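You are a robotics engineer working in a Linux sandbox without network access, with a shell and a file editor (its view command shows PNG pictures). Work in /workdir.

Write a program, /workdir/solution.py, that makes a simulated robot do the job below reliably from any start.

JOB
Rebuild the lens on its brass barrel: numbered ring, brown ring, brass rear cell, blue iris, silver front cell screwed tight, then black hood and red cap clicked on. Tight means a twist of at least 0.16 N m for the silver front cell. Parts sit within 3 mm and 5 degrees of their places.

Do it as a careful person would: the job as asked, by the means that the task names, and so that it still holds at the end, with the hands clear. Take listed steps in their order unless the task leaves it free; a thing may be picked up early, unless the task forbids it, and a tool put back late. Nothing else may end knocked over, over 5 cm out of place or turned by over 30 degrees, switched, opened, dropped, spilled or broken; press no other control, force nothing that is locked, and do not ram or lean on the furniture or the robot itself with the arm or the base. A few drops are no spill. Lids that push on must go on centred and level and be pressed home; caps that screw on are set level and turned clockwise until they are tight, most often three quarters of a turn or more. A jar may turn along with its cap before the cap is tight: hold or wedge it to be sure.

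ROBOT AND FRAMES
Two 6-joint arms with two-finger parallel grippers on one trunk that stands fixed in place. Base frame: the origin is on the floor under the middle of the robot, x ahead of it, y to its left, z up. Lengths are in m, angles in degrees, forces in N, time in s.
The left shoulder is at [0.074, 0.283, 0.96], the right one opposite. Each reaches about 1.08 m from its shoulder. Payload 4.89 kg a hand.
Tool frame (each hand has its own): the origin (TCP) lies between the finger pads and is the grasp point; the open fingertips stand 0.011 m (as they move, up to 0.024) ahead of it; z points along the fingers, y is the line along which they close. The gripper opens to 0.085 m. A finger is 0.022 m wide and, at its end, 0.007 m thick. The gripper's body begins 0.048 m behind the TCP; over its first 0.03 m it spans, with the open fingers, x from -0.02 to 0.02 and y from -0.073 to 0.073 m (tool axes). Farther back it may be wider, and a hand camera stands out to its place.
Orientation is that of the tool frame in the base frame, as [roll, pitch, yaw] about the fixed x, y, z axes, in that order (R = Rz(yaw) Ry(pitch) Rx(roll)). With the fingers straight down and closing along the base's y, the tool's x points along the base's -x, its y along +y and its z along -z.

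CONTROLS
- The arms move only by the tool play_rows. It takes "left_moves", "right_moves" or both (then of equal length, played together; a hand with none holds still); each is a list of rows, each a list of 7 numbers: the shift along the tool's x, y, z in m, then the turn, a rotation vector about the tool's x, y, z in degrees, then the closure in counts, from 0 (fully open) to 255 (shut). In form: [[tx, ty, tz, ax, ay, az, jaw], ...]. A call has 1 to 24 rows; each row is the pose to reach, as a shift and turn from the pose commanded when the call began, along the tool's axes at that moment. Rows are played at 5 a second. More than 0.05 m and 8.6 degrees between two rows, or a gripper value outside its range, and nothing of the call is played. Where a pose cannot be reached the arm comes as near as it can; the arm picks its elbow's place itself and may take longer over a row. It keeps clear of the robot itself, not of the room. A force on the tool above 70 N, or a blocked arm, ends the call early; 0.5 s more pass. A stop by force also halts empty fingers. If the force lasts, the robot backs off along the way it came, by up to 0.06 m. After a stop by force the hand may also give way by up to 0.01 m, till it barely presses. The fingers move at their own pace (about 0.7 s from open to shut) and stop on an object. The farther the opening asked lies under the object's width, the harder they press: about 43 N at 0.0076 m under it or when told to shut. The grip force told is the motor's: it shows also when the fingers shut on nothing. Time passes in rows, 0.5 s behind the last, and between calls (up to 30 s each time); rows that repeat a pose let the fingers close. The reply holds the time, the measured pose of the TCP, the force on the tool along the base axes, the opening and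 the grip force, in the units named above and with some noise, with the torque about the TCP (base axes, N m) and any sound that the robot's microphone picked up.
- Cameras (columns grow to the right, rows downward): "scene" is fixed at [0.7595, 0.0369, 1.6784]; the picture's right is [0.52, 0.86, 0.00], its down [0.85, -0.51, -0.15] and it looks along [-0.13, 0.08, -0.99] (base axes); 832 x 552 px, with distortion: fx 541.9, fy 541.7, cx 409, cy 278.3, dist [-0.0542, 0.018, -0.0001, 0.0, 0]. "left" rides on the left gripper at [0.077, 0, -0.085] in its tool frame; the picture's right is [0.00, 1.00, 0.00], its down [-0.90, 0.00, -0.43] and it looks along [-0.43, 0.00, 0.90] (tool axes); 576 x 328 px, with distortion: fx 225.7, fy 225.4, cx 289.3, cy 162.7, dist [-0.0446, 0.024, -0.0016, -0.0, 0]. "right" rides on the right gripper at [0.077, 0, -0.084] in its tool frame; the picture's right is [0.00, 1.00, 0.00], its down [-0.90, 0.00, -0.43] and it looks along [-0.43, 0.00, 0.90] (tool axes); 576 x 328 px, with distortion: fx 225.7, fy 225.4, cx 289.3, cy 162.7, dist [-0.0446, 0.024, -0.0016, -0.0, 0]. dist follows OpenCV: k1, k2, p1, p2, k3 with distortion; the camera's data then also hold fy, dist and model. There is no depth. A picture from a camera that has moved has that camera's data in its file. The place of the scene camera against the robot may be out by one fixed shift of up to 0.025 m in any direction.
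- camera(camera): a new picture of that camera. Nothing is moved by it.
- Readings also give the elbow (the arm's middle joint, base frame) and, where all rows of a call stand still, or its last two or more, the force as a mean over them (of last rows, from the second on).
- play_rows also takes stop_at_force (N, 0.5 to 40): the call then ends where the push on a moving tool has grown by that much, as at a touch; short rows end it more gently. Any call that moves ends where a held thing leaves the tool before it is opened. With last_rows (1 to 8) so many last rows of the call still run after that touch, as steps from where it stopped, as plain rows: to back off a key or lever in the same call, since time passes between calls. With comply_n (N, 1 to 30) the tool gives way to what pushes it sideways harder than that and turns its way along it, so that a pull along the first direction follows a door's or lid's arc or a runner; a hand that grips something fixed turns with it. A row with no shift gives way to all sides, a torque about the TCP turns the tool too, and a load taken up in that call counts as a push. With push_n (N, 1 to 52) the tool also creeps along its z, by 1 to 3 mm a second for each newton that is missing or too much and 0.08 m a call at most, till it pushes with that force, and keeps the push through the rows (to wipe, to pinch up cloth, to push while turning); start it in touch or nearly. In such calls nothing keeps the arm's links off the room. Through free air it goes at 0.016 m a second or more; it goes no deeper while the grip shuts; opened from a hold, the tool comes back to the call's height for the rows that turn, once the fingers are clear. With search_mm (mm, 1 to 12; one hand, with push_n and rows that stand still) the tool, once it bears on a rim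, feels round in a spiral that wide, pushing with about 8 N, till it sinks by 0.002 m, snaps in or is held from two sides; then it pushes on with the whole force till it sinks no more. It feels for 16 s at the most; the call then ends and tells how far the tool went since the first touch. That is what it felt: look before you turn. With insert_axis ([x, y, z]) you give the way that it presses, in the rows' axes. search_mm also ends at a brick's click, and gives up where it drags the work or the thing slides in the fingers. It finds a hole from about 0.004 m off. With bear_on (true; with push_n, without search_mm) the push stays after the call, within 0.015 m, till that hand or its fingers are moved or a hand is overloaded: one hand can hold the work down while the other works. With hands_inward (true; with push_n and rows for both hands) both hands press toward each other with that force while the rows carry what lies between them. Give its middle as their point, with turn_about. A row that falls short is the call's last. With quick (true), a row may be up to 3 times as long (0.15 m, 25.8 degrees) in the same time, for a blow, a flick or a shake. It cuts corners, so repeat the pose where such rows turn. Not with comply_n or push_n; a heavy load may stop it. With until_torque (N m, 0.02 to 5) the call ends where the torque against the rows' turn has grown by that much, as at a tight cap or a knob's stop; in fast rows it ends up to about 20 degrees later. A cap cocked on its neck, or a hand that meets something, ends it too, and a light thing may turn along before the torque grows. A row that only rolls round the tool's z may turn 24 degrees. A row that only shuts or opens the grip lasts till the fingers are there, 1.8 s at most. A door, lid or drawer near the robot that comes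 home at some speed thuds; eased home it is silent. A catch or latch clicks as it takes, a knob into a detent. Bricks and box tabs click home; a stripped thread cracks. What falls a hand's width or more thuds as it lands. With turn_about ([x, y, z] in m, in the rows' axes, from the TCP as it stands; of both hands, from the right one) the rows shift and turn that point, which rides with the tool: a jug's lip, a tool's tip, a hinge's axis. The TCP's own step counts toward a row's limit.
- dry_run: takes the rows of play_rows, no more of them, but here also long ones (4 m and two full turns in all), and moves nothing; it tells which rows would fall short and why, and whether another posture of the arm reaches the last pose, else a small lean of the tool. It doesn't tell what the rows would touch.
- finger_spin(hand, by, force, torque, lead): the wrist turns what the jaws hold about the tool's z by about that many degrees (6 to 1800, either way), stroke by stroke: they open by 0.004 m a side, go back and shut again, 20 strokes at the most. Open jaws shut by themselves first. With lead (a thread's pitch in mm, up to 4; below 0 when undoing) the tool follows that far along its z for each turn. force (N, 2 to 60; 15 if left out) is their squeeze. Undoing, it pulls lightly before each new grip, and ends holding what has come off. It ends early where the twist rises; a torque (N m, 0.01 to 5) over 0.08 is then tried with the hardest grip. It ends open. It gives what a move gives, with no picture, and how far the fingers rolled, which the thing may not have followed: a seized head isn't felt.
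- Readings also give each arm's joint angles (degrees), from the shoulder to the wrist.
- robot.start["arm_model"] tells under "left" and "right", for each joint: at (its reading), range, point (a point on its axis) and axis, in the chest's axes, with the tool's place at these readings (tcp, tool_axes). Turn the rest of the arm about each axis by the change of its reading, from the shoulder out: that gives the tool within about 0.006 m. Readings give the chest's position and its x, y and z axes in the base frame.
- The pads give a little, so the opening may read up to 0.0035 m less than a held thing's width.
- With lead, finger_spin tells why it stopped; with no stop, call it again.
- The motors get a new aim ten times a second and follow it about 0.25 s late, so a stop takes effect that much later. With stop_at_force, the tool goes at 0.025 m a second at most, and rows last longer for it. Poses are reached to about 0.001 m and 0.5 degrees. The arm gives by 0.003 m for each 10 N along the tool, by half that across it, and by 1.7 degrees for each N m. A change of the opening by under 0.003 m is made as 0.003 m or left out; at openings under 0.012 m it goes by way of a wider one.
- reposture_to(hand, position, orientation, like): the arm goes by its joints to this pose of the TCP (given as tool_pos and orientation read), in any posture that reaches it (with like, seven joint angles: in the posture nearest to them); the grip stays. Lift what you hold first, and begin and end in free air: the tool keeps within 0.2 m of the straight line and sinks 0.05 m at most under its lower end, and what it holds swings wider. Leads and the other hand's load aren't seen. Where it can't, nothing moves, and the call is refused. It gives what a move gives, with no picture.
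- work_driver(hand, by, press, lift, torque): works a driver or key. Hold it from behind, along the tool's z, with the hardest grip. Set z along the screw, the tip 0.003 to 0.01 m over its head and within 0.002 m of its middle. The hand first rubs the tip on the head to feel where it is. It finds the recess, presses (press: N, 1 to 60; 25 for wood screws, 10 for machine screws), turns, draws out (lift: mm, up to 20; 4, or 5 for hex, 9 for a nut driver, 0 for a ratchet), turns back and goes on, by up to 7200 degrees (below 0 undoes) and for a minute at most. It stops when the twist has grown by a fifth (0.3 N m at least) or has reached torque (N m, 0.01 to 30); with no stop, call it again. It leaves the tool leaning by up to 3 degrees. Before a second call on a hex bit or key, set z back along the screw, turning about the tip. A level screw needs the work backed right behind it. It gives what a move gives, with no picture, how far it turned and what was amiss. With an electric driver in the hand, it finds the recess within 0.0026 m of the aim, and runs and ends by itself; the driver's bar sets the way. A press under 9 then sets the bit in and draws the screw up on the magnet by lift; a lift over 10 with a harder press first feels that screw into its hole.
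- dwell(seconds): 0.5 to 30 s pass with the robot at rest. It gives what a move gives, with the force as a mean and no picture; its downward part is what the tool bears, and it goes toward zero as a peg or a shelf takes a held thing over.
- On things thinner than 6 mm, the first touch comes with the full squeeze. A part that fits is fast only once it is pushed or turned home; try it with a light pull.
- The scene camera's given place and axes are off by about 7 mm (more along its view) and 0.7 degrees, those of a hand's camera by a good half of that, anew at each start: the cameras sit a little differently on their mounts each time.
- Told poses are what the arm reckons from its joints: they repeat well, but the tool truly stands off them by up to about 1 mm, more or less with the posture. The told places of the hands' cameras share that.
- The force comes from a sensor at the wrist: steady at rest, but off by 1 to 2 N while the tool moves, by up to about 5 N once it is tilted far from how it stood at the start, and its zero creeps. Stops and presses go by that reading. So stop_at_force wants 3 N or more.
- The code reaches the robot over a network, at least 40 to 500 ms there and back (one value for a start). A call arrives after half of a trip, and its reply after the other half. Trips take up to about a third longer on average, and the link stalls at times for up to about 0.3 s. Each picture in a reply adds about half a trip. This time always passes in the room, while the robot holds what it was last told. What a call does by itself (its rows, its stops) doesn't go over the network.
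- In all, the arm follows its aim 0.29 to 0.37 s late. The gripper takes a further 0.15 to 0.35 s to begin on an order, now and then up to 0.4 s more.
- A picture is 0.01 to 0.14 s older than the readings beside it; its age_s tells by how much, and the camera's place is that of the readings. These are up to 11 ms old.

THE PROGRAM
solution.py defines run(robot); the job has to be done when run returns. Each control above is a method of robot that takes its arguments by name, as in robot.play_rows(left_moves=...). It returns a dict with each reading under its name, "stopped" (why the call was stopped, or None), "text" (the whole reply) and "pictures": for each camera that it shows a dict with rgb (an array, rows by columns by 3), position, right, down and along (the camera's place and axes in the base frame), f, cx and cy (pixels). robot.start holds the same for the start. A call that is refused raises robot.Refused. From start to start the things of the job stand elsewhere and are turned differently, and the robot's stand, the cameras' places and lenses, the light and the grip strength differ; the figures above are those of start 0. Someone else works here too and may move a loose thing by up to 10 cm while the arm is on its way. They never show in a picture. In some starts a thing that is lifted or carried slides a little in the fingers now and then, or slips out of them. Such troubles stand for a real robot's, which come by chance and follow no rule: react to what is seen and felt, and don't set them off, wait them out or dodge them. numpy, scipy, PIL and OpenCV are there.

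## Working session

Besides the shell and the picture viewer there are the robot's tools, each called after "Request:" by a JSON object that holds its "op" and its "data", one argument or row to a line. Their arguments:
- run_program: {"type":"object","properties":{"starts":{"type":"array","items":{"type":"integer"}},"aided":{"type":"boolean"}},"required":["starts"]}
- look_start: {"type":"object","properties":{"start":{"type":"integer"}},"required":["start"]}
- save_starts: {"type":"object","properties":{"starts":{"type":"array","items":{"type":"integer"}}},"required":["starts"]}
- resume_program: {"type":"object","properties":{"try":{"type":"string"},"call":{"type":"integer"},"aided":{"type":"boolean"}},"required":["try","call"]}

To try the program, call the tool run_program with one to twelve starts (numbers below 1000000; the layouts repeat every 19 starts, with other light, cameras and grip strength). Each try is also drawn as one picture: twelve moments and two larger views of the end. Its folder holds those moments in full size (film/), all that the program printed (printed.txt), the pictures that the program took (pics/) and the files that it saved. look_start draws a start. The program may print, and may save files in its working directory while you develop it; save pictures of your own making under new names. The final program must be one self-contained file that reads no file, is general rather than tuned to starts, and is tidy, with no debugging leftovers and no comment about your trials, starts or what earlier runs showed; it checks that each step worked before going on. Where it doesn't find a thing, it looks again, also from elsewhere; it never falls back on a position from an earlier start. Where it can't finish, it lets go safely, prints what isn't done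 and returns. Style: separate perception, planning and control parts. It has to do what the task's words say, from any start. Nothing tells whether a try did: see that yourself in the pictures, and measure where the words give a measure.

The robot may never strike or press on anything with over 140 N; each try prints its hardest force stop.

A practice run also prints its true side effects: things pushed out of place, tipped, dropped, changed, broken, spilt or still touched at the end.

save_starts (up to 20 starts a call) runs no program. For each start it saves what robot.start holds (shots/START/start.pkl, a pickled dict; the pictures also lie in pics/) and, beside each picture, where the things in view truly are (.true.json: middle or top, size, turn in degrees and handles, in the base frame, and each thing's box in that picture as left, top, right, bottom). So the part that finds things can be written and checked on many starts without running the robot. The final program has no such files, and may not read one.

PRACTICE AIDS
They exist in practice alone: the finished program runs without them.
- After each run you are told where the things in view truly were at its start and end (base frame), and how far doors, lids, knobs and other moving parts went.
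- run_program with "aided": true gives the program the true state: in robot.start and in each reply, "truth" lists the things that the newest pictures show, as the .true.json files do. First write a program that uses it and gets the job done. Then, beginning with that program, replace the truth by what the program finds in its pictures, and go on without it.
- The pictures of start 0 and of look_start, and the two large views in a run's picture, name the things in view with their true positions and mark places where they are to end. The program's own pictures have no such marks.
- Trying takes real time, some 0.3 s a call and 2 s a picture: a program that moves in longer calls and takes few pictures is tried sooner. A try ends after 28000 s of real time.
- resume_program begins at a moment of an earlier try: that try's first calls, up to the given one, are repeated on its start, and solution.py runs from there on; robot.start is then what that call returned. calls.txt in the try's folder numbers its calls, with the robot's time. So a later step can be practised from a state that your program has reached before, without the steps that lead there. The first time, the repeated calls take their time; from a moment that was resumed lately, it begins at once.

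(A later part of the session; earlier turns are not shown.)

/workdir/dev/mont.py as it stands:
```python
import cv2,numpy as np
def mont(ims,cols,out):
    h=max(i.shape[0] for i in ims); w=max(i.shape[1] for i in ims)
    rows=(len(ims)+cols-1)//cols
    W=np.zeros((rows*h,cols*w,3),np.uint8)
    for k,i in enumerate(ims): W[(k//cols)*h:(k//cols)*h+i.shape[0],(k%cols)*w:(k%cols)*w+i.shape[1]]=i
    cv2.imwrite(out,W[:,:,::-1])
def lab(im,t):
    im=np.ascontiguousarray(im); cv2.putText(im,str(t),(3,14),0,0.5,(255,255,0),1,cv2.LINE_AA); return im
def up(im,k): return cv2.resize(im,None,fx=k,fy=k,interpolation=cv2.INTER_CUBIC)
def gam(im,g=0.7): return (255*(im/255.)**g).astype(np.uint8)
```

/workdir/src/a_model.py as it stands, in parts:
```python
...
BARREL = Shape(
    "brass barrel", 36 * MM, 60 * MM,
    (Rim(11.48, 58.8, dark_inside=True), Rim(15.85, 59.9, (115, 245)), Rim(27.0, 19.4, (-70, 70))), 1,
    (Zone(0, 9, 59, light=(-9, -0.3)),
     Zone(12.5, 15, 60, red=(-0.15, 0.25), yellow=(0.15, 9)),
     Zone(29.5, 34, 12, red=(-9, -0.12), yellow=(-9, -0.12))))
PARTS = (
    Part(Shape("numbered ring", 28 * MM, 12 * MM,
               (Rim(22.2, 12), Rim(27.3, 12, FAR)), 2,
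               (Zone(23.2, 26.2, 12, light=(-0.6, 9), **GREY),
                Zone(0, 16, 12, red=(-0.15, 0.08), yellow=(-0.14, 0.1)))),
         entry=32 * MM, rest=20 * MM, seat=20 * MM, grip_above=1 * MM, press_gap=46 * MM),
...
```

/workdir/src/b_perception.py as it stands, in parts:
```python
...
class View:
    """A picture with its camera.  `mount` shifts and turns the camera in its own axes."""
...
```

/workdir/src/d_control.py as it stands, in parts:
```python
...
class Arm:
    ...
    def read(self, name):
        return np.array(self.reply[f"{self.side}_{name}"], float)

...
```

```bash
cd /workdir && cat > dev/show.sh <<'E'
#!/bin/bash
# show.sh RUN FROM TO : calls FROM..TO compactly
f=$(ls -d /workdir/runs/$1*)/printed.txt
awk -v a="$2" -v b="$3" '/^   #/{n=substr($1,2)+0} n>=a && n<=b' $f | grep -v -e plan_grasp -e look_at -e '[<>] locate' -e gap_to_seat -e ' camera ' | sed -e "s/{'stop_at_force': \([0-9]*\)}/sf\1/" -e 's/ (\(left\|right\) hand): the force on the tool changed.*//' -e 's/ (0\.[0-9]s)//' -e 's/, /,/g' -e 's/^ *//' -e 's/\[0.0,0.0,0.0\]//' | cut -c1-${4:-230}
E
chmod +x dev/show.sh; dev/show.sh 010 175 340; head -5 runs/010_start0/calls.txt | cut -c1-300
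```

```text
< find_shape (blue iris,[546.66,147.75,740.14]) = S([546.37,147.6,740.14] lean 0.0 m 0.97)   TRUTH [0.546,0.147,0.747] z [0.74,0.754] tilt 0
#176 t316 l 2x[0.6,-0.3,1.7][0,0,0,124] sf6 -> [546.4,147.7,798.2] [179.8,-0.2,134.5] F [0.7,0.4,0.1] M [-0.08,0.11,0.05] w 44.5 0.1  
#177 t319 l 9x[-0.1,-0.2,28.7][0,0,0,124] sf6 -> [546.4,147.6,769.4] [-179.7,-0.1,135.0] F [0.8,-0.1,0.1] M [0.0,0.12,0.03] w 44.5 0.1  
#178 t320 l 2x[0.0,-0.0,1.4][0,0,0,124] sf6 -> [546.4,147.6,768.4] [179.6,0.3,134.5] F [0.5,-0.2,0.1] M [0.03,0.08,0.04] w 44.5 0.0  
#179 t321 l 2x[0.0,-0.0,1.9][0,0,0,124] sf6 -> [546.5,147.8,766.2] [-179.7,-0.1,134.5] F [0.7,-0.3,0.2] M [0.03,0.09,0.02] w 44.5 0.2  
#180 t322 l 2x[-0.1,-0.2,1.2][0,0,0,124] sf6 -> [546.5,147.6,765.5] [179.8,-0.2,135.0] F [0.9,-0.2,-0.2] M [0.02,0.13,0.02] w 44.5 0.0  
#181 t324 l 2x[0,0,0,255]  -> [546.5,147.6,765.6] [179.8,-0.2,135.0] F [0.8,0.1,0.0] M [0.01,0.09,0.02] w 30.8 42.8  
< pick  = [0.01,-0.0,25.36] 
> set_on (blue iris,left,[0.01,-0.0,25.36])
#182 t326 l 5x[0.3,0.3,-99.0][0,0,0,255]  -> [545.6,148.1,863.7] [-179.8,0.1,135.0] F [1.2,0.1,-0.5] M [-0.04,0.18,-0.01] w 30.8 42.6  
#183 t329 l 11x[-193.5,145.7,-1.0][0,0,-32,255]  -> [785.7,113.7,865.2] [180.0,0.0,167.1] F [-0.3,0.1,-0.7] M [-0.04,-0.06,0.01] w 30.8 43.0  
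> check_hold (left,blue iris,[0.01,-0.0,25.36])
< find_shape (blue iris,[785.69,113.7,839.84]) = S([786.05,114.41,840.29] lean 0.0 m 0.95)   TRUTH [0.786,0.113,0.847] z [0.84,0.854] tilt 0
< find_held (blue iris,[785.69,113.7,839.84]) = S([785.73,114.45,840.64] lean 1.0 m 0.94)   TRUTH [0.786,0.113,0.847] z [0.84,0.854] tilt 0
< check_hold  = [0.01,-0.0,25.36] 
#185 t332 l 7x[0.3,0.6,22.7][0,0,0,255] sf6 -> [785.4,114.4,841.8] [180.0,0.0,167.1] F [1.0,-0.4,0.4] M [0.06,0.15,0.04] w 30.8 43.7  
#186 t333 l 2x[-0.1,-0.1,-1.2][0,0,0,255] sf6 -> [785.5,114.2,844.1] [-180.0,0.0,166.6] F [0.9,0.1,-0.6] M [-0.03,0.13,0.02] w 30.8 42.5  
#187 t334 l 2x[0.0,0.1,2.6][0,0,0,255] sf6 -> [785.5,114.1,840.8] [-180.0,0.0,167.1] F [0.7,-0.2,-0.2] M [0.03,0.11,0.02] w 30.8 42.8  
#188 t335 l 2x[0.0,0.2,0.8][0,0,0,255] sf6 -> [785.4,114.3,839.8] [-180.0,0.0,167.1] F [0.8,-0.1,-0.2] M [0.01,0.12,0.02] w 30.8 43.1  
#189 t336 l 2x[-0.1,0.0,1.3][0,0,0,255] sf6 -> [785.4,114.4,838.9] [-180.0,0.0,166.6] F [0.4,0.0,0.2] M [-0.01,0.06,0.02] w 30.8 43.0  
#190 t340 l 19x[-0.1,-0.1,17.4][0,0,0,255] sf4 -> [785.7,114.3,825.1] [179.8,0.0,166.9] F [-0.2,-0.4,0.4] M [-0.03,0.03,0.02] w 30.8 42.8 stopped in row 17
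#191 t342 l 2x[0,0,0,124]  -> [785.7,114.3,825.1] [179.8,0.0,166.9] F [0.0,0.0,-0.2] M [-0.01,0.0,0.02] w 43.6 0.1  
> feel_top (left,0.022,0.074)
#192 t343 l 2x[0.0,0.1,-18.9][0,0,0,124]  -> [786.0,114.0,844.2] [179.8,0.0,166.9] F [0.7,0.2,-0.8] M [-0.03,0.1,0.02] w 43.9 0.0  
#193 t345 l 2x[0,0,0,189]  -> [786.0,114.0,844.2] [179.8,0.0,166.9] F [0.6,0.1,-1.1] M [-0.03,0.1,0.01] w 22.0 0.0  
#194 t346 l 2x[0.6,0.2,-1.9][0,0,0,189]  -> [785.2,114.7,846.4] [-179.7,-0.2,166.9] F [0.7,-0.7,-0.9] M [0.09,0.09,0.01] w 22.0 0.0  
#195 t347 l 2x[-0.4,-0.3,0.3][0,0,0,189] sf6 -> [785.6,114.0,845.3] [179.9,0.5,166.9] F [0.9,-0.9,-0.4] M [0.11,0.13,0.02] w 21.6 0.2  
#196 t350 l 17x[0.3,0.3,15.2][0,1,0,189] sf4 -> [785.3,114.2,838.1] [179.8,-0.1,167.4] F [0.8,-0.5,0.1] M [0.06,0.11,0.03] w 22.0 0.0 stopped in row 11
< feel_top  = 0.07399 
< fit  = True 
> fit (silver front cell)
#197 t352 l 2x[0,0,0,2]  -> [785.4,114.1,838.0] [179.8,-0.1,167.4] F [0.5,-0.6,-0.1] M [0.09,0.07,0.03] w 84.4 0.0  
#198 t353 l 3x[0.1,0.1,-37.4][0,0,0,2]  -> [785.9,115.2,875.9] [-179.7,-0.2,167.4] F [1.0,0.2,-0.6] M [-0.04,0.16,0.0] w 84.4 0.0  
#199 t356 l 9x[170.7,103.2,0.6][0,0,-9,2]  -> [641.3,253.0,874.4] [-179.9,0.0,176.7] F [0.7,-0.8,0.0] M [0.12,0.11,0.01] w 84.4 0.1  
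< find_shape (silver front cell,[641.85,253.14,740.14]) = S([644.17,249.41,740.14] lean 0.0 m 1.00)   TRUTH [0.643,0.249,0.755] z [0.74,0.77] tilt 0
> pick (silver front cell,left,P([644.17,249.41,762.64] y-34 t0))
#201 t358 l 2x[0,0,0,61]  -> [641.6,253.0,874.7] [180.0,0.0,176.7] F [0.8,-0.8,0.1] M [0.12,0.11,0.01] w 65.3 0.0  
#202 t360 l 6x[-2.8,-3.4,13.1][0,0,30,61]  -> [644.4,250.0,861.8] [-179.9,0.0,146.4] F [0.5,-0.6,0.4] M [0.08,0.07,0.02] w 65.3 0.0  
#203 t364 l 18x[-0.1,-0.5,64.2][0,0,0,61] sf6 -> [644.6,249.5,797.2] [-179.9,0.0,146.4] F [0.9,0.0,0.8] M [-0.02,0.12,0.03] w 65.3 0.0  
< find_shape (silver front cell,[644.17,249.41,740.14]) = S([643.67,249.44,740.14] lean 0.0 m 1.00)   TRUTH [0.643,0.249,0.755] z [0.74,0.77] tilt 0
#205 t366 l 2x[0.7,-0.6,1.6][0,0,0,61] sf6 -> [644.3,249.3,796.2] [179.6,-0.1,146.4] F [0.3,-0.1,-0.2] M [0.0,0.04,0.04] w 65.3 0.1  
#206 t368 l 9x[0.6,-0.4,29.1][0,0,0,61] sf6 -> [643.3,249.0,766.3] [-179.9,0.0,146.4] F [1.2,-0.1,0.1] M [0.0,0.16,0.03] w 65.3 0.0  
#207 t370 l 2x[-0.1,0.6,0.7][0,0,0,61] sf6 -> [643.3,249.0,766.3] [-179.9,0.0,146.4] F [1.1,0.0,0.4] M [-0.01,0.16,0.03] w 65.3 0.0  
#208 t371 l 2x[-0.1,0.6,2.2][0,0,0,61] sf6 -> [643.9,249.9,763.4] [-179.9,0.0,146.4] F [0.2,-0.7,-0.1] M [0.09,0.04,0.02] w 65.3 0.2  
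#209 t372 l 2x[-0.1,-0.5,0.8][0,0,0,61] sf6 -> [643.9,249.9,763.4] [-179.9,0.0,146.4] F [0.4,-0.8,-0.1] M [0.1,0.06,0.02] w 65.3 0.1  
#210 t375 l 2x[0,0,0,255]  -> [643.7,249.8,762.9] [179.8,0.3,146.4] F [0.5,-0.4,0.2] M [0.05,0.12,0.03] w 52.0 41.8  
< pick  = [-0.06,-0.0,23.26] 
> set_on (silver front cell,left,[-0.06,-0.0,23.26])
#211 t377 l 6x[-0.5,0.4,-101.8][0,0,0,255]  -> [643.5,249.7,864.6] [179.8,0.3,146.4] F [0.6,-0.4,-1.7] M [0.05,0.09,0.0] w 52.0 42.0  
#212 t379 l 9x[-193.2,-34.2,0.8][0,0,-21,255]  -> [786.0,114.2,864.5] [-179.9,0.0,167.1] F [0.3,-0.2,-1.0] M [0.02,0.04,0.01] w 52.0 42.0  
> check_hold (left,silver front cell,[-0.06,-0.0,23.26])
< find_shape (silver front cell,[786.05,114.15,841.24]) = S([786.42,114.84,841.81] lean 0.0 m 1.00)   TRUTH [0.786,0.114,0.857] z [0.841,0.872] tilt 0
< find_held (silver front cell,[786.05,114.15,841.24]) = S([786.38,114.82,841.84] lean 0.1 m 1.00)   TRUTH [0.786,0.114,0.857] z [0.841,0.872] tilt 0
< check_hold  = [-0.06,-0.0,23.26] 
#214 t382 l 7x[0.6,0.0,21.1][0,0,0,255] sf6 -> [785.5,114.6,843.0] [-179.9,0.0,167.1] F [0.6,-0.2,-0.7] M [0.03,0.11,0.02] w 52.0 42.5  
#215 t383 l 2x[-0.0,-0.3,-0.9][0,0,0,255] sf6 -> [785.3,114.3,844.5] [-179.9,0.0,167.1] F [0.9,-0.3,-0.8] M [0.04,0.13,0.03] w 52.0 41.9  
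#216 t384 l 2x[-0.1,0.1,2.1][0,0,0,255] sf6 -> [785.6,114.3,841.9] [-179.9,0.0,166.6] F [0.4,-0.1,-0.7] M [0.01,0.06,0.03] w 52.0 41.8  
#217 t385 l 2x[0.2,-0.0,1.0][0,0,0,255] sf6 -> [785.7,114.3,841.5] [179.6,0.1,167.1] F [0.1,0.2,0.0] M [-0.02,0.02,0.03] w 52.0 42.3  
#218 t386 l 2x[0.3,-0.0,2.1][0,0,0,255] sf6 -> [785.6,114.4,839.0] [-179.9,-0.1,167.1] F [0.4,0.2,-1.0] M [-0.02,0.05,0.02] w 52.0 42.4  
#219 t392 l 24x[0.1,-0.1,23.6][0,0,0,255] sf4 -> [784.9,113.8,818.2] [-179.9,-0.1,167.1] F [0.4,-0.9,-0.4] M [-0.02,0.11,0.01] w 52.0 42.1 stopped in row 24
#220 t393 l 2x[0,0,0,61]  -> [785.4,114.5,818.3] [-179.9,0.0,166.6] F [1.0,-0.6,0.2] M [0.08,0.14,0.02] w 65.3 0.1  
> screw (left,silver front cell)
#221 t395 l 2x[0,0,0,61]  -> [785.4,114.5,818.3] [-179.9,0.0,166.6] F [1.1,-0.2,0.1] M [0.03,0.15,0.03] w 65.3 0.1  
#222 t400 l 23x[-0.1,-0.2,-5.8][0,0,-150,61]  -> [785.1,114.3,824.0] [179.9,0.0,-42.8] F [0.7,-0.3,-0.9] M [0.05,0.1,0.01] w 65.3 0.1  
#223 t401 l 2x[0.3,-0.3,-0.1][0,0,0,61] sf6 -> [785.1,114.3,824.0] [179.9,0.0,-42.9] F [0.7,-0.6,-0.8] M [0.08,0.1,0.02] w 65.3 0.0  
#224 t402 l 2x[0.3,-0.3,1.4][0,0,0,61] sf6 -> [785.6,113.9,822.5] [-179.8,0.0,-43.2] F [0.5,0.0,-0.6] M [0.0,0.09,0.02] w 65.3 0.0  
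#225 t404 l 2x[-0.4,-0.2,1.4][0,0,0,61] sf6 -> [786.1,114.9,821.4] [-179.8,0.0,-43.2] F [0.7,-0.1,0.3] M [0.02,0.11,0.04] w 65.3 0.1  
#226 t405 l 2x[-0.0,0.8,1.8][0,0,0,61] sf6 -> [784.8,114.5,819.4] [179.7,-0.1,-42.7] F [0.5,-0.3,-0.2] M [0.04,0.07,0.02] w 65.3 0.0  
#227 t407 l 2x[0,0,0,112]  -> [784.6,114.2,819.5] [179.6,-0.1,-42.7] F [0.5,-0.6,0.2] M [0.05,0.08,0.02] w 51.6 16.3  
#228 t412 l 19x[0,0,95,112] {'push_n': 4,'until_torque': 0.12} -> [785.6,114.1,819.1] [179.7,-0.1,-137.9] F [1.2,-0.8,3.9] M [0.15,0.2,0.06] w 51.6 16.9  
#229 t416 l 19x[0,0,95,112] {'push_n': 4,'until_torque': 0.12} -> [785.3,113.2,818.9] [-179.9,0.0,127.1] F [0.9,-3.6,5.2] M [0.03,0.1,0.07] w 51.6 16.6  
#230 t421 l 19x[0,0,95,112] {'push_n': 4,'until_torque': 0.12} -> [784.8,113.5,818.6] [-179.9,0.4,32.1] F [-0.7,-2.0,4.0] M [0.05,0.17,0.05] w 51.6 16.6  
#231 t423 l 2x[0,0,0,61]  -> [784.8,113.5,818.6] [-179.9,0.4,32.0] F [1.1,-0.4,-0.2] M [0.04,0.15,0.02] w 65.3 0.2  
#232 t428 l 24x[0.6,-0.2,-3.2][-1,0,-167,61]  -> [785.2,114.4,819.4] [180.0,0.4,-161.0] F [0.3,-0.7,-0.6] M [0.12,0.05,0.02] w 65.3 0.0  
#233 t433 l 18x[-0.3,-0.2,-4.7][0,0,-118,61]  -> [785.9,114.6,824.5] [179.7,0.1,-43.2] F [0.9,-0.2,-0.6] M [0.02,0.13,0.01] w 65.3 0.0  
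#234 t434 l 2x[-0.1,0.5,0.4][0,0,0,61] sf6 -> [785.6,114.1,824.0] [-179.8,0.2,-43.2] F [0.4,-0.3,-0.2] M [0.04,0.05,0.02] w 65.3 0.0  
#235 t435 l 2x[-0.2,-0.1,1.4][0,0,0,61] sf6 -> [784.9,114.5,822.4] [-179.7,-0.3,-42.7] F [0.8,-0.4,-0.5] M [0.05,0.11,0.04] w 65.3 0.0  
#236 t436 l 2x[0.6,-0.3,1.3][0,0,0,61] sf6 -> [785.8,114.0,821.5] [179.7,0.1,-43.2] F [0.8,-0.3,-0.4] M [0.04,0.1,0.04] w 65.3 0.0  
#237 t438 l 2x[-0.4,-0.0,1.9][0,0,0,61] sf6 -> [785.8,113.8,819.4] [179.7,0.1,-43.2] F [0.6,-0.8,0.1] M [0.13,0.09,0.02] w 65.3 0.1  
#238 t439 l 2x[0,0,0,112]  -> [785.3,113.5,819.4] [-179.9,0.2,-43.2] F [-1.3,-3.0,0.0] M [0.08,0.07,0.03] w 51.6 17.0  
#239 t444 l 19x[0,0,95,112] {'push_n': 4,'until_torque': 0.12} -> [784.8,113.6,819.2] [-179.9,-0.1,-138.0] F [-2.8,-2.0,5.6] M [0.05,0.21,0.05] w 51.6 16.8  
#240 t448 l 19x[0,0,95,112] {'push_n': 4,'until_torque': 0.12} -> [784.9,114.0,819.1] [-179.8,-0.1,127.2] F [-2.2,-1.9,3.6] M [-0.01,0.1,0.05] w 51.6 16.7  
#241 t453 l 19x[0,0,95,112] {'push_n': 4,'until_torque': 0.12} -> [785.4,113.9,818.8] [-179.9,0.2,32.3] F [-2.9,-2.5,5.6] M [0.06,0.08,0.05] w 51.6 17.2  
#242 t455 l 2x[0,0,0,61]  -> [785.4,113.9,818.8] [-179.9,0.2,32.3] F [0.3,-0.3,-0.3] M [0.01,0.04,0.01] w 65.3 0.1  
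#243 t461 l 24x[0.2,-0.2,-3.1][0,0,-167,61]  -> [785.6,114.1,818.9] [-180.0,0.3,-161.2] F [0.3,-0.4,-0.6] M [0.05,0.03,0.02] w 65.3 0.2  
#244 t465 l 18x[-0.0,0.2,-5.2][0,0,-118,61]  -> [785.3,114.8,824.7] [179.9,0.0,-43.2] F [0.7,-0.1,-0.7] M [0.01,0.09,0.0] w 65.3 0.0  
#245 t466 l 2x[0.5,0.2,0.6][0,0,0,61] sf6 -> [785.8,114.5,824.2] [179.9,0.0,-43.3] F [0.9,-0.5,-0.8] M [0.07,0.13,0.0] w 65.3 0.1  
#246 t467 l 2x[-0.1,0.3,1.6][0,0,0,61] sf6 -> [785.7,114.4,822.3] [-179.6,0.1,-42.8] F [0.1,-0.9,-0.5] M [0.12,0.03,0.03] w 65.3 0.1  
#247 t469 l 2x[-0.1,0.2,1.2][0,0,0,61] sf6 -> [785.6,114.6,821.1] [179.8,0.0,-42.8] F [0.7,-0.6,-0.5] M [0.09,0.1,0.0] w 65.3 0.0  
#248 t470 l 2x[0.1,0.3,1.5][0,0,0,61] sf6 -> [785.4,114.0,819.9] [179.9,0.0,-43.3] F [0.6,0.0,-0.3] M [0.0,0.09,-0.01] w 65.3 0.0  
#249 t471 l 2x[0,0,0,112]  -> [785.0,113.7,819.9] [179.8,-0.4,-43.3] F [0.5,-0.7,-0.1] M [0.07,0.22,-0.01] w 52.0 20.8  
#250 t476 l 19x[0,0,95,112] {'push_n': 4,'until_torque': 0.12} -> [785.0,113.6,819.3] [-179.9,-0.2,-138.3] F [-1.4,-1.9,4.1] M [0.06,0.18,0.03] w 52.0 20.6  
#251 t481 l 19x[0,0,95,112] {'push_n': 4,'until_torque': 0.12} -> [785.1,113.8,819.0] [-179.9,0.1,126.7] F [-0.2,0.4,3.3] M [0.02,0.18,0.04] w 52.0 20.5  
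#252 t485 l 19x[0,0,95,112] {'push_n': 4,'until_torque': 0.12} -> [785.3,113.8,818.8] [179.9,0.2,31.9] F [-0.3,-0.3,4.0] M [0.09,0.14,0.05] w 52.0 21.0  
#253 t487 l 2x[0,0,0,61]  -> [785.3,113.8,818.8] [179.9,0.2,31.8] F [0.3,-0.6,0.1] M [0.07,0.05,0.01] w 65.3 0.0  
#254 t493 l 24x[0.3,-0.2,-3.1][0,0,-167,61]  -> [785.6,114.4,819.4] [179.8,0.2,-161.3] F [1.2,-0.4,-0.4] M [0.05,0.17,0.0] w 65.3 0.0  
#255 t497 l 18x[0.1,-0.0,-4.7][0,0,-118,61]  -> [785.8,114.2,824.2] [-179.9,-0.3,-43.0] F [0.6,-0.9,-0.8] M [0.13,0.11,-0.01] w 65.3 0.1  
#256 t498 l 2x[-0.3,0.1,0.1][0,0,0,61] sf6 -> [784.8,114.5,824.4] [-180.0,0.2,-43.1] F [0.6,-0.5,-1.0] M [0.07,0.08,0.0] w 65.3 0.0  
#257 t500 l 2x[0.6,-0.3,1.8][0,0,0,61] sf6 -> [785.7,114.0,822.5] [-179.9,-0.3,-43.1] F [0.1,0.1,-0.6] M [-0.01,0.02,0.0] w 65.3 0.1  
#258 t501 l 2x[-0.4,-0.1,1.4][0,0,0,61] sf6 -> [785.5,114.0,821.4] [180.0,0.2,-43.1] F [0.6,-1.0,-0.1] M [0.15,0.08,0.01] w 65.3 0.0  
#259 t502 l 2x[-0.2,-0.2,1.8][0,0,0,61] sf6 -> [785.0,114.5,819.3] [180.0,0.2,-43.1] F [0.4,-0.5,-0.4] M [0.06,0.04,0.02] w 65.3 0.1  
#260 t504 l 2x[0,0,0,112]  -> [784.7,114.3,819.4] [179.5,0.1,-43.2] F [-0.2,-2.4,-0.2] M [-0.16,0.22,-0.02] w 51.2 16.9  
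#261 t509 l 19x[0,0,95,112] {'push_n': 4,'until_torque': 0.12} -> [785.5,114.1,819.1] [179.9,-0.3,-138.0] F [-1.6,-2.7,3.6] M [0.08,0.12,0.04] w 51.2 21.1  
#262 t513 l 19x[0,0,95,112] {'push_n': 4,'until_torque': 0.12} -> [785.1,113.5,819.1] [180.0,0.1,127.2] F [0.3,-4.1,3.0] M [0.07,0.1,0.04] w 51.2 20.6  
#263 t518 l 19x[0,0,95,112] {'push_n': 4,'until_torque': 0.12} -> [784.6,113.6,818.9] [179.9,0.4,32.0] F [-2.7,-2.9,3.1] M [0.12,0.05,0.03] w 51.2 20.5  
#264 t520 l 2x[0,0,0,61]  -> [784.6,113.5,818.9] [179.9,0.4,31.9] F [0.2,-0.7,-1.0] M [0.1,0.04,0.0] w 64.7 0.0  
#265 t525 l 24x[0.7,-0.1,-3.1][-1,0,-167,61]  -> [786.0,115.4,819.8] [179.9,0.2,-161.3] F [0.8,-0.7,-0.5] M [0.09,0.12,0.01] w 64.7 0.0  
#266 t530 l 18x[0.8,-0.9,-4.3][0,0,-118,61]  -> [785.3,113.9,823.6] [-179.8,-0.2,-42.7] F [0.8,-0.2,-0.7] M [0.02,0.11,0.0] w 64.7 0.2  
#267 t531 l 2x[-0.1,-0.4,-0.5][0,0,0,61] sf6 -> [785.6,114.1,824.3] [-179.8,-0.2,-43.2] F [0.3,-0.6,-0.9] M [0.08,0.04,0.01] w 64.7 0.1  
#268 t532 l 2x[-0.2,-0.1,1.7][0,0,0,61] sf6 -> [785.7,115.1,822.4] [179.6,0.2,-43.2] F [0.7,-1.0,-0.8] M [0.13,0.09,-0.01] w 64.4 0.0  
#269 t533 l 2x[0.4,0.7,1.3][0,0,0,61] sf6 -> [785.2,114.0,821.5] [-179.9,0.3,-42.7] F [0.7,-1.1,-0.7] M [0.16,0.1,0.02] w 64.4 0.0  
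#270 t535 l 2x[0.0,-0.4,1.9][0,0,0,61] sf6 -> [785.2,114.1,819.5] [-179.8,-0.2,-43.2] F [0.6,-0.7,-0.1] M [0.09,0.08,0.02] w 64.4 0.0  
#271 t536 l 2x[0,0,0,112]  -> [785.0,113.7,819.6] [-179.9,-0.2,-43.2] F [-1.4,-3.3,-0.3] M [0.12,0.03,0.03] w 51.6 17.0  
#272 t541 l 19x[0,0,95,112] {'push_n': 4,'until_torque': 0.12} -> [785.1,113.8,819.4] [-179.8,-0.1,-138.0] F [-2.5,-2.4,3.8] M [0.02,0.09,0.05] w 51.6 17.2  
#273 t545 l 19x[0,0,95,112] {'push_n': 4,'until_torque': 0.12} -> [785.1,113.7,819.1] [-179.8,0.1,127.0] F [-2.4,-2.8,3.8] M [0.08,0.07,0.04] w 51.6 16.5  
#274 t550 l 19x[0,0,95,112] {'push_n': 4,'until_torque': 0.12} -> [785.0,113.7,818.8] [179.7,0.0,32.0] F [-2.7,-2.5,5.1] M [0.05,0.15,0.15] w 51.6 16.6  
#275 t552 l 2x[0,0,0,61]  -> [785.0,113.7,818.9] [179.7,0.0,32.0] F [0.7,-0.8,-0.6] M [0.1,0.11,-0.01] w 65.3 0.1  
#276 t558 l 24x[0.4,-0.1,-3.1][0,0,-167,61]  -> [785.5,114.2,819.0] [179.7,0.1,-161.4] F [0.9,-0.8,-0.9] M [0.12,0.11,-0.01] w 65.3 0.0  
#277 t562 l 18x[-0.1,0.1,-5.1][0,0,-118,61]  -> [785.8,114.6,824.2] [-179.9,-0.3,-43.0] F [0.5,-0.6,-0.8] M [0.08,0.09,0.0] w 65.3 0.0  
#278 t563 l 2x[-0.0,0.4,0.1][0,0,0,61] sf6 -> [785.8,114.6,824.2] [180.0,0.2,-43.0] F [0.7,-0.5,-1.4] M [0.06,0.09,0.01] w 65.3 0.0  
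#279 t564 l 2x[-0.0,0.4,1.6][0,0,0,61] sf6 -> [785.6,114.0,822.6] [180.0,0.2,-43.0] F [0.4,-0.2,-1.2] M [0.02,0.05,0.02] w 65.3 0.1  
#280 t566 l 2x[-0.3,-0.2,1.5][0,0,0,61] sf6 -> [785.5,114.2,821.7] [179.6,-0.4,-43.0] F [0.9,-0.9,-0.5] M [0.12,0.13,0.01] w 65.3 0.1  
#281 t567 l 2x[-0.1,-0.1,2.1][0,0,0,61] sf6 -> [785.5,114.1,819.3] [180.0,0.2,-43.0] F [0.7,-0.5,0.3] M [0.07,0.1,0.01] w 65.3 0.1  
#282 t569 l 2x[0,0,0,112]  -> [785.2,113.6,819.4] [179.9,0.2,-43.1] F [-0.7,-3.0,-0.3] M [-0.15,0.23,0.01] w 52.0 20.4  
#283 t570 l 19x[0,0,95,112] {'push_n': 4,'until_torque': 0.12} -> [785.1,113.6,819.3] [179.9,0.2,-44.1] F [-0.1,-1.5,0.2] M [0.09,0.08,-0.15] w 52.0 20.2 stopped in row 2 (left hand): the torque grew by the amount asked; the comma
#284 t571 l 1x[0,0,2,112]  -> [785.1,113.6,819.3] [179.9,0.2,-44.5] F [0.4,-0.8,0.3] M [0.08,0.05,0.17] w 52.0 20.9  
#285 t572 l 1x[0,0,2,112]  -> [785.1,113.6,819.3] [179.9,0.2,-46.3] F [0.7,-0.3,0.0] M [0.04,0.1,0.2] w 52.0 20.8  
#286 t573 l 1x[0,0,2,112]  -> [785.1,113.6,819.3] [179.9,0.2,-47.5] F [1.3,-0.1,-0.5] M [0.0,0.18,0.21] w 52.0 20.1  
#287 t574 l 1x[0,0,2,112]  -> [785.1,113.6,819.3] [179.9,0.2,-49.2] F [1.4,-0.9,-0.2] M [0.12,0.19,0.22] w 52.0 20.3  
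#288 t575 l 1x[0,0,2,112]  -> [785.1,113.6,819.3] [179.9,0.2,-50.6] F [1.1,-0.5,-0.6] M [0.07,0.16,0.25] w 52.0 19.7  
#289 t576 l 1x[0,0,2,112]  -> [785.2,113.6,819.3] [179.9,0.2,-52.1] F [1.2,-0.8,-0.5] M [0.08,0.13,0.26] w 52.0 20.7  
#290 t577 l 1x[0,0,2,112]  -> [785.2,113.6,819.3] [179.9,0.2,-53.5] F [0.7,-0.3,-0.2] M [0.04,0.11,0.22] w 51.6 20.2  
#291 t578 l 1x[0,0,2,112]  -> [785.3,113.4,819.3] [179.9,0.2,-55.3] F [1.0,-1.3,-0.2] M [0.12,0.09,0.17] w 51.6 19.8  
#292 t580 l 2x[0,0,0,61]  -> [785.2,113.4,819.4] [179.9,0.2,-55.5] F [0.6,-0.7,-0.3] M [0.11,0.09,0.01] w 65.3 0.0  
> feel_top (left,0.039,0.0825)
#293 t581 l 3x[-0.1,0.1,-28.7][0,0,0,61]  -> [785.1,113.4,848.1] [179.9,0.2,-55.5] F [0.6,-0.4,-1.2] M [0.05,0.07,-0.02] w 65.3 0.0  
#294 t583 l 2x[0,0,0,139]  -> [785.1,113.4,848.1] [179.9,0.2,-55.5] F [0.6,-0.5,-1.2] M [0.06,0.09,-0.02] w 39.3 0.0  
#295 t588 l 21x[-0.5,-0.8,-5.1][0,0,138,139]  -> [786.0,114.6,852.9] [-179.9,0.3,166.8] F [0.9,-0.5,-0.5] M [0.08,0.12,0.0] w 39.3 0.1  
#296 t589 l 2x[0.4,-0.4,-0.3][0,0,0,139] sf6 -> [785.2,114.3,853.3] [179.9,-0.2,166.8] F [0.4,-0.7,-0.5] M [0.12,0.06,0.0] w 39.3 0.1  
#297 t592 l 18x[-0.4,0.1,16.1][0,0,0,139] sf4 -> [785.1,114.0,844.8] [180.0,-0.2,167.3] F [0.4,-0.7,0.6] M [0.11,0.08,0.0] w 39.3 0.1 stopped in row 13
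< feel_top  = 0.08207 
< fit  = True (1.1s) 
> fit (black hood)
#298 t594 l 2x[0,0,0,2]  -> [785.0,114.0,844.9] [180.0,-0.2,167.3] F [0.3,-0.5,-0.5] M [0.08,0.05,0.0] w 84.4 0.0  
#299 t596 l 3x[0.1,0.0,-39.0][0,0,0,2]  -> [784.6,114.0,884.1] [180.0,-0.2,167.3] F [0.9,-0.4,-1.0] M [0.06,0.12,-0.01] w 84.4 0.1  
#300 t598 l 9x[-55.7,-168.5,0.1][0,0,12,2]  -> [801.5,-62.3,883.5] [179.8,0.3,155.8] F [0.8,-0.1,-1.0] M [0.03,0.12,0.02] w 84.4 0.1  
< find_shape (black hood,[801.93,-62.61,740.14]) = S([802.78,-56.75,740.14] lean 0.0 m 0.89)   TRUTH [0.802,-0.058,0.752] z [0.74,0.764] tilt 0
> pick (black hood,left,P([802.78,-56.75,762.1] y-24 t0))
#302 t601 l 2x[0,0,0,54]  -> [801.4,-62.3,883.6] [179.8,0.3,155.8] F [0.7,0.0,-0.8] M [0.02,0.1,0.02] w 67.2 0.0  
#303 t602 l 2x[1.1,5.6,14.1][0,0,0,54]  -> [803.3,-57.3,869.4] [-179.7,-0.2,155.8] F [0.5,-0.6,-0.3] M [0.08,0.07,0.02] w 67.2 0.1  
#304 t607 l 20x[0.5,0.7,72.3][0,0,0,54] sf6 -> [802.5,-55.6,797.4] [179.8,-0.2,155.8] F [0.9,-0.9,-0.6] M [0.13,0.12,0.02] w 67.2 0.0  
< find_shape (black hood,[802.78,-56.75,740.14]) = S([802.47,-56.61,740.14] lean 0.0 m 0.88)   TRUTH [0.802,-0.058,0.752] z [0.74,0.764] tilt 0
#306 t608 l 2x[-0.4,-0.9,2.3][0,0,0,54] sf6 -> [802.9,-56.8,794.5] [179.9,0.3,156.3] F [0.1,-0.8,0.3] M [0.13,0.01,0.02] w 67.2 0.2  
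#307 t610 l 8x[0.6,-0.0,27.9][0,0,0,54] sf6 -> [802.2,-56.6,766.5] [-179.7,-0.3,156.3] F [0.1,-0.3,0.3] M [0.04,0.03,0.01] w 67.2 0.1  
#308 t612 l 2x[-0.3,0.1,1.4][0,0,0,54] sf6 -> [802.6,-56.9,765.8] [179.8,0.3,155.8] F [0.2,-1.2,-0.2] M [0.17,0.05,0.02] w 67.2 0.0  
#309 t613 l 2x[0.2,0.2,2.2][0,0,0,54] sf6 -> [802.7,-57.1,763.5] [179.8,-0.2,155.8] F [0.2,-0.7,0.4] M [0.1,0.02,0.02] w 67.2 0.0  
#310 t614 l 2x[0.4,0.4,1.4][0,0,0,54] sf6 -> [802.1,-55.8,762.2] [-179.6,0.3,156.3] F [0.7,-0.6,0.2] M [0.09,0.08,0.02] w 67.2 0.1  
#311 t616 l 2x[0,0,0,255]  -> [802.0,-55.9,762.3] [-179.7,0.2,156.3] F [0.8,-1.0,-0.1] M [0.16,0.08,0.01] w 54.0 42.9  
< pick  = [-0.55,-0.0,22.06] 
> set_on (black hood,left,[-0.55,-0.0,22.06])
#312 t618 l 6x[-0.4,-0.6,-110.5][0,0,0,255]  -> [802.4,-56.1,872.5] [179.8,0.3,156.3] F [0.1,-1.0,-0.8] M [0.14,0.0,-0.02] w 54.0 42.5  
#313 t621 l 8x[84.0,149.3,-0.1][0,0,-11,255]  -> [785.9,114.1,872.8] [-179.8,-0.2,166.7] F [0.4,-1.0,-0.7] M [0.14,0.03,-0.01] w 54.0 42.4  
> check_hold (left,black hood,[-0.55,-0.0,22.06])
< find_shape (black hood,[786.34,113.92,850.74]) = S([786.32,114.59,850.55] lean 0.0 m 0.95)   TRUTH [0.786,0.114,0.863] z [0.85,0.875] tilt 0
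< find_held (black hood,[786.34,113.92,850.74]) = S([786.36,114.51,850.34] lean 1.2 m 0.95)   TRUTH [0.786,0.114,0.863] z [0.85,0.875] tilt 0
< check_hold  = [-0.55,-0.0,22.06] 
#315 t623 l 7x[0.9,0.2,22.1][0,0,0,255] sf6 -> [785.1,114.4,850.2] [179.7,-0.1,167.2] F [0.5,-0.7,-0.2] M [0.09,0.07,0.01] w 54.0 42.4  
#316 t625 l 2x[0.1,0.0,-1.0][0,0,0,255] sf6 -> [784.9,114.6,851.0] [-179.7,0.2,166.7] F [1.2,-1.1,-0.2] M [0.15,0.17,0.01] w 54.0 42.6  
#317 t626 l 2x[-0.1,-0.1,1.3][0,0,0,255] sf6 -> [785.0,114.3,850.1] [-179.8,-0.2,167.2] F [0.4,-0.5,0.0] M [0.07,0.06,0.01] w 54.0 42.1  
#318 t627 l 2x[0.1,0.1,1.9][0,0,0,255] sf6 -> [785.0,114.5,848.0] [179.7,-0.1,167.2] F [0.4,-1.1,0.2] M [0.15,0.05,0.0] w 54.0 42.3  
#319 t628 l 2x[0.0,-0.1,1.3][0,0,0,255] sf6 -> [785.2,114.4,846.9] [179.7,-0.1,166.7] F [1.2,-1.2,0.6] M [0.16,0.16,0.02] w 54.0 42.2  
#320 t631 l 15x[0.2,-0.1,13.2][0,0,0,255] sf4 -> [784.5,114.2,838.0] [-179.7,0.3,166.7] F [0.2,-1.2,0.5] M [0.2,0.01,0.02] w 54.0 42.3 stopped in row 12
#321 t633 l 2x[0,0,0,54]  -> [784.5,114.2,838.0] [-179.7,0.2,166.7] F [0.2,-1.4,-0.1] M [0.22,0.03,0.01] w 67.2 0.0  
> click (left,black hood)
> feel_top (left,0.042,0.0983)
#322 t634 l 3x[-0.1,-0.1,-25.3][0,0,0,54]  -> [784.6,114.3,863.3] [-179.7,0.2,166.7] F [0.0,-1.0,-0.6] M [0.13,0.0,0.0] w 67.2 0.0  
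#323 t636 l 2x[0,0,0,130]  -> [784.6,114.2,863.3] [179.8,0.4,166.7] F [0.3,-1.0,-0.8] M [0.14,0.05,0.0] w 42.0 0.0  
#324 t637 l 2x[-0.9,0.3,-5.3][0,0,0,130]  -> [785.6,114.5,868.6] [-179.8,-0.2,167.2] F [0.3,-0.9,-0.6] M [0.11,0.04,0.0] w 42.0 0.1  
#325 t638 l 2x[0.0,-0.2,0.0][0,0,0,130] sf6 -> [785.6,114.5,868.7] [-179.9,-0.2,167.2] F [0.4,-0.7,-0.9] M [0.08,0.06,0.0] w 42.0 0.0  
#326 t641 l 18x[-0.0,-0.2,16.1][0,0,0,130] sf4 -> [785.4,114.3,862.0] [179.7,-0.1,166.7] F [0.5,-1.0,1.1] M [0.11,0.06,0.02] w 42.0 0.7 stopped in row 11
< feel_top  = 0.09971 
#327 t644 l 8x[0,0,0,130] {'push_n': 20} -> [785.4,113.4,861.5] [179.9,0.3,166.6] F [-5.6,-0.8,19.1] M [0.12,0.21,-0.01] w 40.4 5.5  
#328 t645 l 4x[-0.0,0.0,-9.0][0,0,0,130]  -> [785.2,113.5,862.0] [179.9,0.2,166.6] F [0.0,-3.1,3.9] M [0.04,0.02,0.01] w 39.3 2.1  
> feel_top (left,0.042,0.0983)
#329 t646 l 2x[-0.0,0.0,-7.1][0,0,0,130]  -> [785.7,114.5,867.0] [-180.0,0.2,166.7] F [0.2,-1.0,-1.3] M [0.12,0.02,0.0] w 38.7 0.1 stopped in row 2 (left hand): the held thing left the tool; the commanded pose is now the measured 
black hood: the left arm was stopped: stopped in row 2 (left hand): the held thing left the tool; the commanded pose is now the measured one
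#330 t648 l 2x[0,0,0,2]  -> [785.5,114.4,867.2] [-180.0,0.2,166.6] F [0.4,-1.3,-1.0] M [0.17,0.03,0.0] w 84.8 0.1  
> fit (black hood)
> scene_view ()
#331 t650 l 3x[-0.1,-0.0,-26.6][0,0,0,2]  -> [785.6,114.2,893.5] [180.0,0.1,166.6] F [0.7,-0.8,-0.6] M [0.13,0.09,0.0] w 84.8 0.0  
#332 t654 l 14x[338.8,233.6,-187.1][0,0,-31,2]  -> [509.5,419.6,1079.6] [179.9,0.0,-162.7] F [1.0,-1.2,-0.8] M [0.18,0.12,-0.01] w 84.8 0.1  
< scene_view  = View 
< find_shape (black hood,[785.51,114.31,740.14]) = S([797.09,166.03,740.14] lean 0.0 m 0.66)   TRUTH [0.785,0.114,0.828] z [0.816,0.84] tilt 0
#334 t655 l 2x[0,0,0,2]  -> [509.4,419.4,1079.7] [179.9,0.0,-162.7] F [0.8,-1.4,-0.9] M [0.21,0.1,-0.01] w 84.8 0.0  
#335 t660 l 19x[-199.3,-327.8,195.4][0,0,-34,2]  -> [797.7,166.7,884.8] [-180.0,0.0,-128.9] F [-0.4,-0.7,0.3] M [0.11,-0.06,0.01] w 84.8 0.1  
< find_shape (black hood,[797.09,166.03,740.14]) = None   TRUTH [0.785,0.114,0.828] z [0.816,0.84] tilt 0
#337 t661 l 2x[0,0,0,2]  -> [797.8,166.6,884.8] [-180.0,0.0,-128.9] F [-0.4,-0.6,-0.1] M [0.09,-0.07,0.01] w 84.8 0.1  
#338 t664 l 7x[0.0,-0.0,-128.9][0,0,0,2]  -> [797.3,167.0,1013.6] [-180.0,0.0,-128.9] F [0.4,-1.2,-0.3] M [0.17,0.06,0.0] w 84.8 0.0  
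#339 t665 l 2x[0.9,-0.5,-0.1][0,0,0,2]  -> [797.5,165.4,1013.3] [180.0,0.0,-129.4] F [0.2,-0.8,-0.6] M [0.13,0.02,-0.01] w 84.8 0.1  
< find_shape (black hood,[797.09,166.03,740.14]) = None   TRUTH [0.785,0.114,0.828] z [0.816,0.84] tilt 0
1 2.0 s play_rows
2 5.0 s play_rows
3 5.1 s camera
4 6.7 s play_rows
5 11.3 s play_rows
```

```bash
cd /workdir && cat > dev/lib.py <<'E'
import sys,json,pickle,time,glob; sys.path.insert(0,'/workdir/dev')
exec("\n".join(open(f'/workdir/src/{n}.py').read() for n in ('a_model','b_perception','c_planning')))
from mont import *
np.set_printoptions(precision=2,suppress=True,linewidth=200)
NAMES=dict(zip([p.name for p in PARTS], ['numbered aperture ring','brown focus ring','brass rear cell','blue iris','silver front cell','short black hood','red slip cap']))
SHAPES={p.name:p.shape for p in PARTS}; SHAPES[BARREL.name]=BARREL
def load(run):
    L=pickle.load(open(glob.glob(f'/workdir/runs/{run}*')[0]+'/log.pkl','rb'))
    for p in L['pics']: p['pic']['rgb']=cv2.imdecode(p['pic']['rgb'],1)
    return L
def tool(p):
    s=p['state']; h=p['cam']
    return np.array(s[h+'_tool_pos']), Rotation.from_euler('xyz',s[h+'_orientation'],degrees=True).as_matrix()
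E
python3 - <<'E'
exec(open('dev/lib.py').read())
L=load('010')
for i,p in enumerate(L['pics'][:36]):
    if p['cam']=='scene': continue
    t,R=tool(p); v=View(p['pic'])
    print(i,p['cam'],p['state'][p['cam']+'_orientation'],(v.position-t)@R*1e3, Rotation.from_matrix(R.T@v.axes).as_euler('xyz',degrees=True),p['pic'].get('age_s'),p['pic']['position'])
E
```

```text
1 left [179.9, 0.1, 168.4] [ 76.83   0.17 -84.93] [-25.59   0.03  89.94] 0.049 [0.71 0.15 0.96]
2 left [180.0, 0.0, -93.0] [ 76.3    0.01 -85.  ] [-25.56  -0.14  90.  ] 0.035 [0.73 0.04 0.99]
3 left [180.0, 0.0, -93.1] [ 76.49  -0.34 -85.2 ] [-25.56  -0.12  89.94] 0.046 [0.78 0.04 0.91]
4 left [-179.9, 0.1, 167.4] [ 76.67   0.61 -85.24] [-25.54   0.06  89.93] 0.027 [0.71 0.13 0.91]
5 left [-179.9, 0.0, 167.0] [ 76.98   0.76 -84.9 ] [-25.6    0.07  90.02] 0.038 [0.71 0.13 0.99]
6 left [-180.0, 0.2, 66.8] [ 77.32  -0.41 -85.07] [-25.42   0.07  89.96] 0.053 [0.77 0.21 0.99]
7 left [-179.9, -0.3, 66.9] [ 77.85   0.1  -85.09] [-25.42   0.07  90.  ] 0.053 [0.82 0.19 0.91]
8 right [-180.0, -0.1, -152.2] [ 76.06   0.12 -85.27] [-25.59   0.01  89.96] 0.046 [0.72 0.08 0.96]
9 right [-180.0, 0.0, -52.1] [ 76.57  -0.84 -85.  ] [-25.49  -0.08  89.93] 0.034 [0.8  0.03 0.99]
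10 right [179.9, 0.0, -52.1] [ 76.77  -0.79 -85.  ] [-25.46  -0.14  89.95] 0.045 [0.84 0.06 0.91]
11 right [-180.0, 0.0, -152.0] [ 76.27   0.34 -85.  ] [-25.64  -0.03  89.95] 0.036 [0.72 0.08 0.91]
12 right [180.0, 0.2, -152.5] [ 76.05   0.17 -84.97] [-25.61  -0.01  89.91] 0.047 [0.72 0.08 0.99]
13 right [-179.9, 0.1, 108.2] [ 77.24   0.77 -85.14] [-25.47   0.16  89.98] 0.029 [0.72 0.18 0.99]
14 right [179.8, -0.2, 107.7] [ 77.09   0.77 -85.03] [-25.48   0.12  89.98] 0.039 [0.77 0.19 0.91]
15 left [179.7, 0.3, 174.2] [ 76.77   0.64 -85.  ] [-25.58  -0.01  89.94] 0.035 [0.63 0.04 0.94]
16 left [-179.8, 0.0, 174.7] [ 76.81   0.61 -84.6 ] [-25.62   0.03  89.94] 0.033 [0.64 0.04 0.88]
17 left [-179.8, 0.0, 174.2] [ 76.99   0.63 -85.  ] [-25.6    0.03  89.94] 0.033 [0.64 0.04 0.95]
18 left [-179.7, 0.2, 163.3] [ 76.74   0.56 -84.97] [-25.61   0.04  89.91] 0.033 [0.61 0.12 0.95]
19 left [-179.9, 0.1, -121.6] [ 76.36  -0.02 -84.93] [-25.58  -0.03  89.98] 0.038 [0.65 0.03 0.88]
20 left [-179.9, -0.1, 167.1] [ 76.91   0.84 -84.77] [-25.61   0.09  89.94] 0.022 [0.71 0.13 0.94]
21 left [180.0, 0.2, 165.6] [ 76.88   0.63 -84.97] [-25.62   0.04  90.  ] 0.04 [0.8  0.09 0.95]
22 left [180.0, -0.1, 135.3] [ 77.43   0.76 -85.06] [-25.59   0.11  89.94] 0.046 [0.82 0.12 0.88]
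23 left [180.0, 0.1, 166.7] [ 76.86   0.6  -85.03] [-25.63   0.05  89.92] 0.04 [0.71 0.13 0.94]
24 left [-179.9, 10.1, 160.5] [ 77.15   0.57 -84.95] [-25.61   0.09  90.02] 0.049 [0.81 0.01 0.93]
25 left [179.9, 10.1, 130.6] [ 77.29   0.67 -84.77] [-25.52   0.09  90.01] 0.049 [0.84 0.05 0.88]
26 left [180.0, 0.2, 162.3] [ 76.8    0.48 -84.87] [-25.57   0.11  90.01] 0.023 [0.79 0.05 0.95]
27 left [-180.0, 0.0, 132.3] [ 77.18   0.47 -85.  ] [-25.5    0.13  89.94] 0.055 [0.82 0.08 0.89]
28 left [-179.9, 0.1, 167.2] [ 76.71   0.54 -85.04] [-25.57   0.09  89.95] 0.035 [0.71 0.13 0.94]
29 left [179.5, 0.1, 164.5] [ 77.12   0.59 -85.13] [-25.6    0.09  89.94] 0.024 [0.47 0.17 0.96]
30 left [-179.8, 0.0, 134.5] [ 77.3    0.51 -84.9 ] [-25.48   0.06  89.96] 0.041 [0.49 0.2  0.88]
31 left [180.0, 0.0, 167.1] [ 76.79   0.67 -85.  ] [-25.55   0.08  89.96] 0.033 [0.71 0.13 0.95]
32 left [-179.9, 0.0, 176.7] [ 76.57   0.54 -85.2 ] [-25.62   0.1   89.96] 0.04 [0.56 0.26 0.96]
33 left [-179.9, 0.0, 146.4] [ 77.41   0.17 -84.8 ] [-25.53   0.13  89.95] 0.028 [0.58 0.29 0.88]
34 left [-179.9, 0.0, 167.1] [ 76.91   0.6  -84.8 ] [-25.54   0.07  89.93] 0.024 [0.71 0.13 0.95]
35 left [179.8, 0.3, 155.8] [ 76.98   0.58 -84.9 ] [-25.58   0.05  89.98] 0.035 [ 0.73 -0.03  0.97]
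```

```bash
cd /workdir
cat > solution.py <<'E'
import numpy as np
from scipy.spatial.transform import Rotation as Rot
def run(robot):
    h='left'; r=robot.start
    p=np.array(r[h+'_tool_pos']); R=Rot.from_euler('xyz',r[h+'_orientation'],degrees=True).as_matrix()
    R0=np.diag([-1.,1,-1])
    def show(tag,r):
        q=np.array(r[h+'_tool_pos']); Q=Rot.from_euler('xyz',r[h+'_orientation'],degrees=True).as_matrix()
        print(tag,r['time_s'],'err',np.round((q-p)*1e3,1),np.round(Rot.from_matrix(Q@R.T).as_rotvec(degrees=True),1),r[h+'_joint angles'],r['stopped'] or '')
    def go(t,n,rep=1,**kw):
        nonlocal p,R
        t=np.array(t); d=R.T@(t-p); rv=Rot.from_matrix(R.T@R0).as_rotvec(degrees=True)
        rows=[[*map(float,d*k/n),*map(float,rv*k/n),0] for k in list(range(1,n+1))+[n]*rep]
        r=robot.play_rows(left_moves=rows,**kw); step=np.round((t-p)*1e3,1); p,R=t,R0; show(f'go {step} n{n} {kw}',r)
    T=np.array([.785,.114,.90])
    go(T,12)
    for k in range(5): show('dwell',robot.dwell(seconds=.7))
    for k in range(3): go(T,1)
    for k in range(8): go(p+[0,.0003,0],1)
    for k in range(8): go(p+[-.0003,0,0],1)
    for k in range(4): go(p+[0,0,-.001],1)
    go(p+[0,0,-.02],20); go(p+[0,0,-.02],20,stop_at_force=5); go(p+[0,0,.04],3)
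    rng=np.random.default_rng(0)
    for k in range(6):
        go(T+np.r_[rng.normal(0,.03,2),.02],4); go(T,4); go(T-[0,0,.01],10)
E
```

```text
(no output)
```

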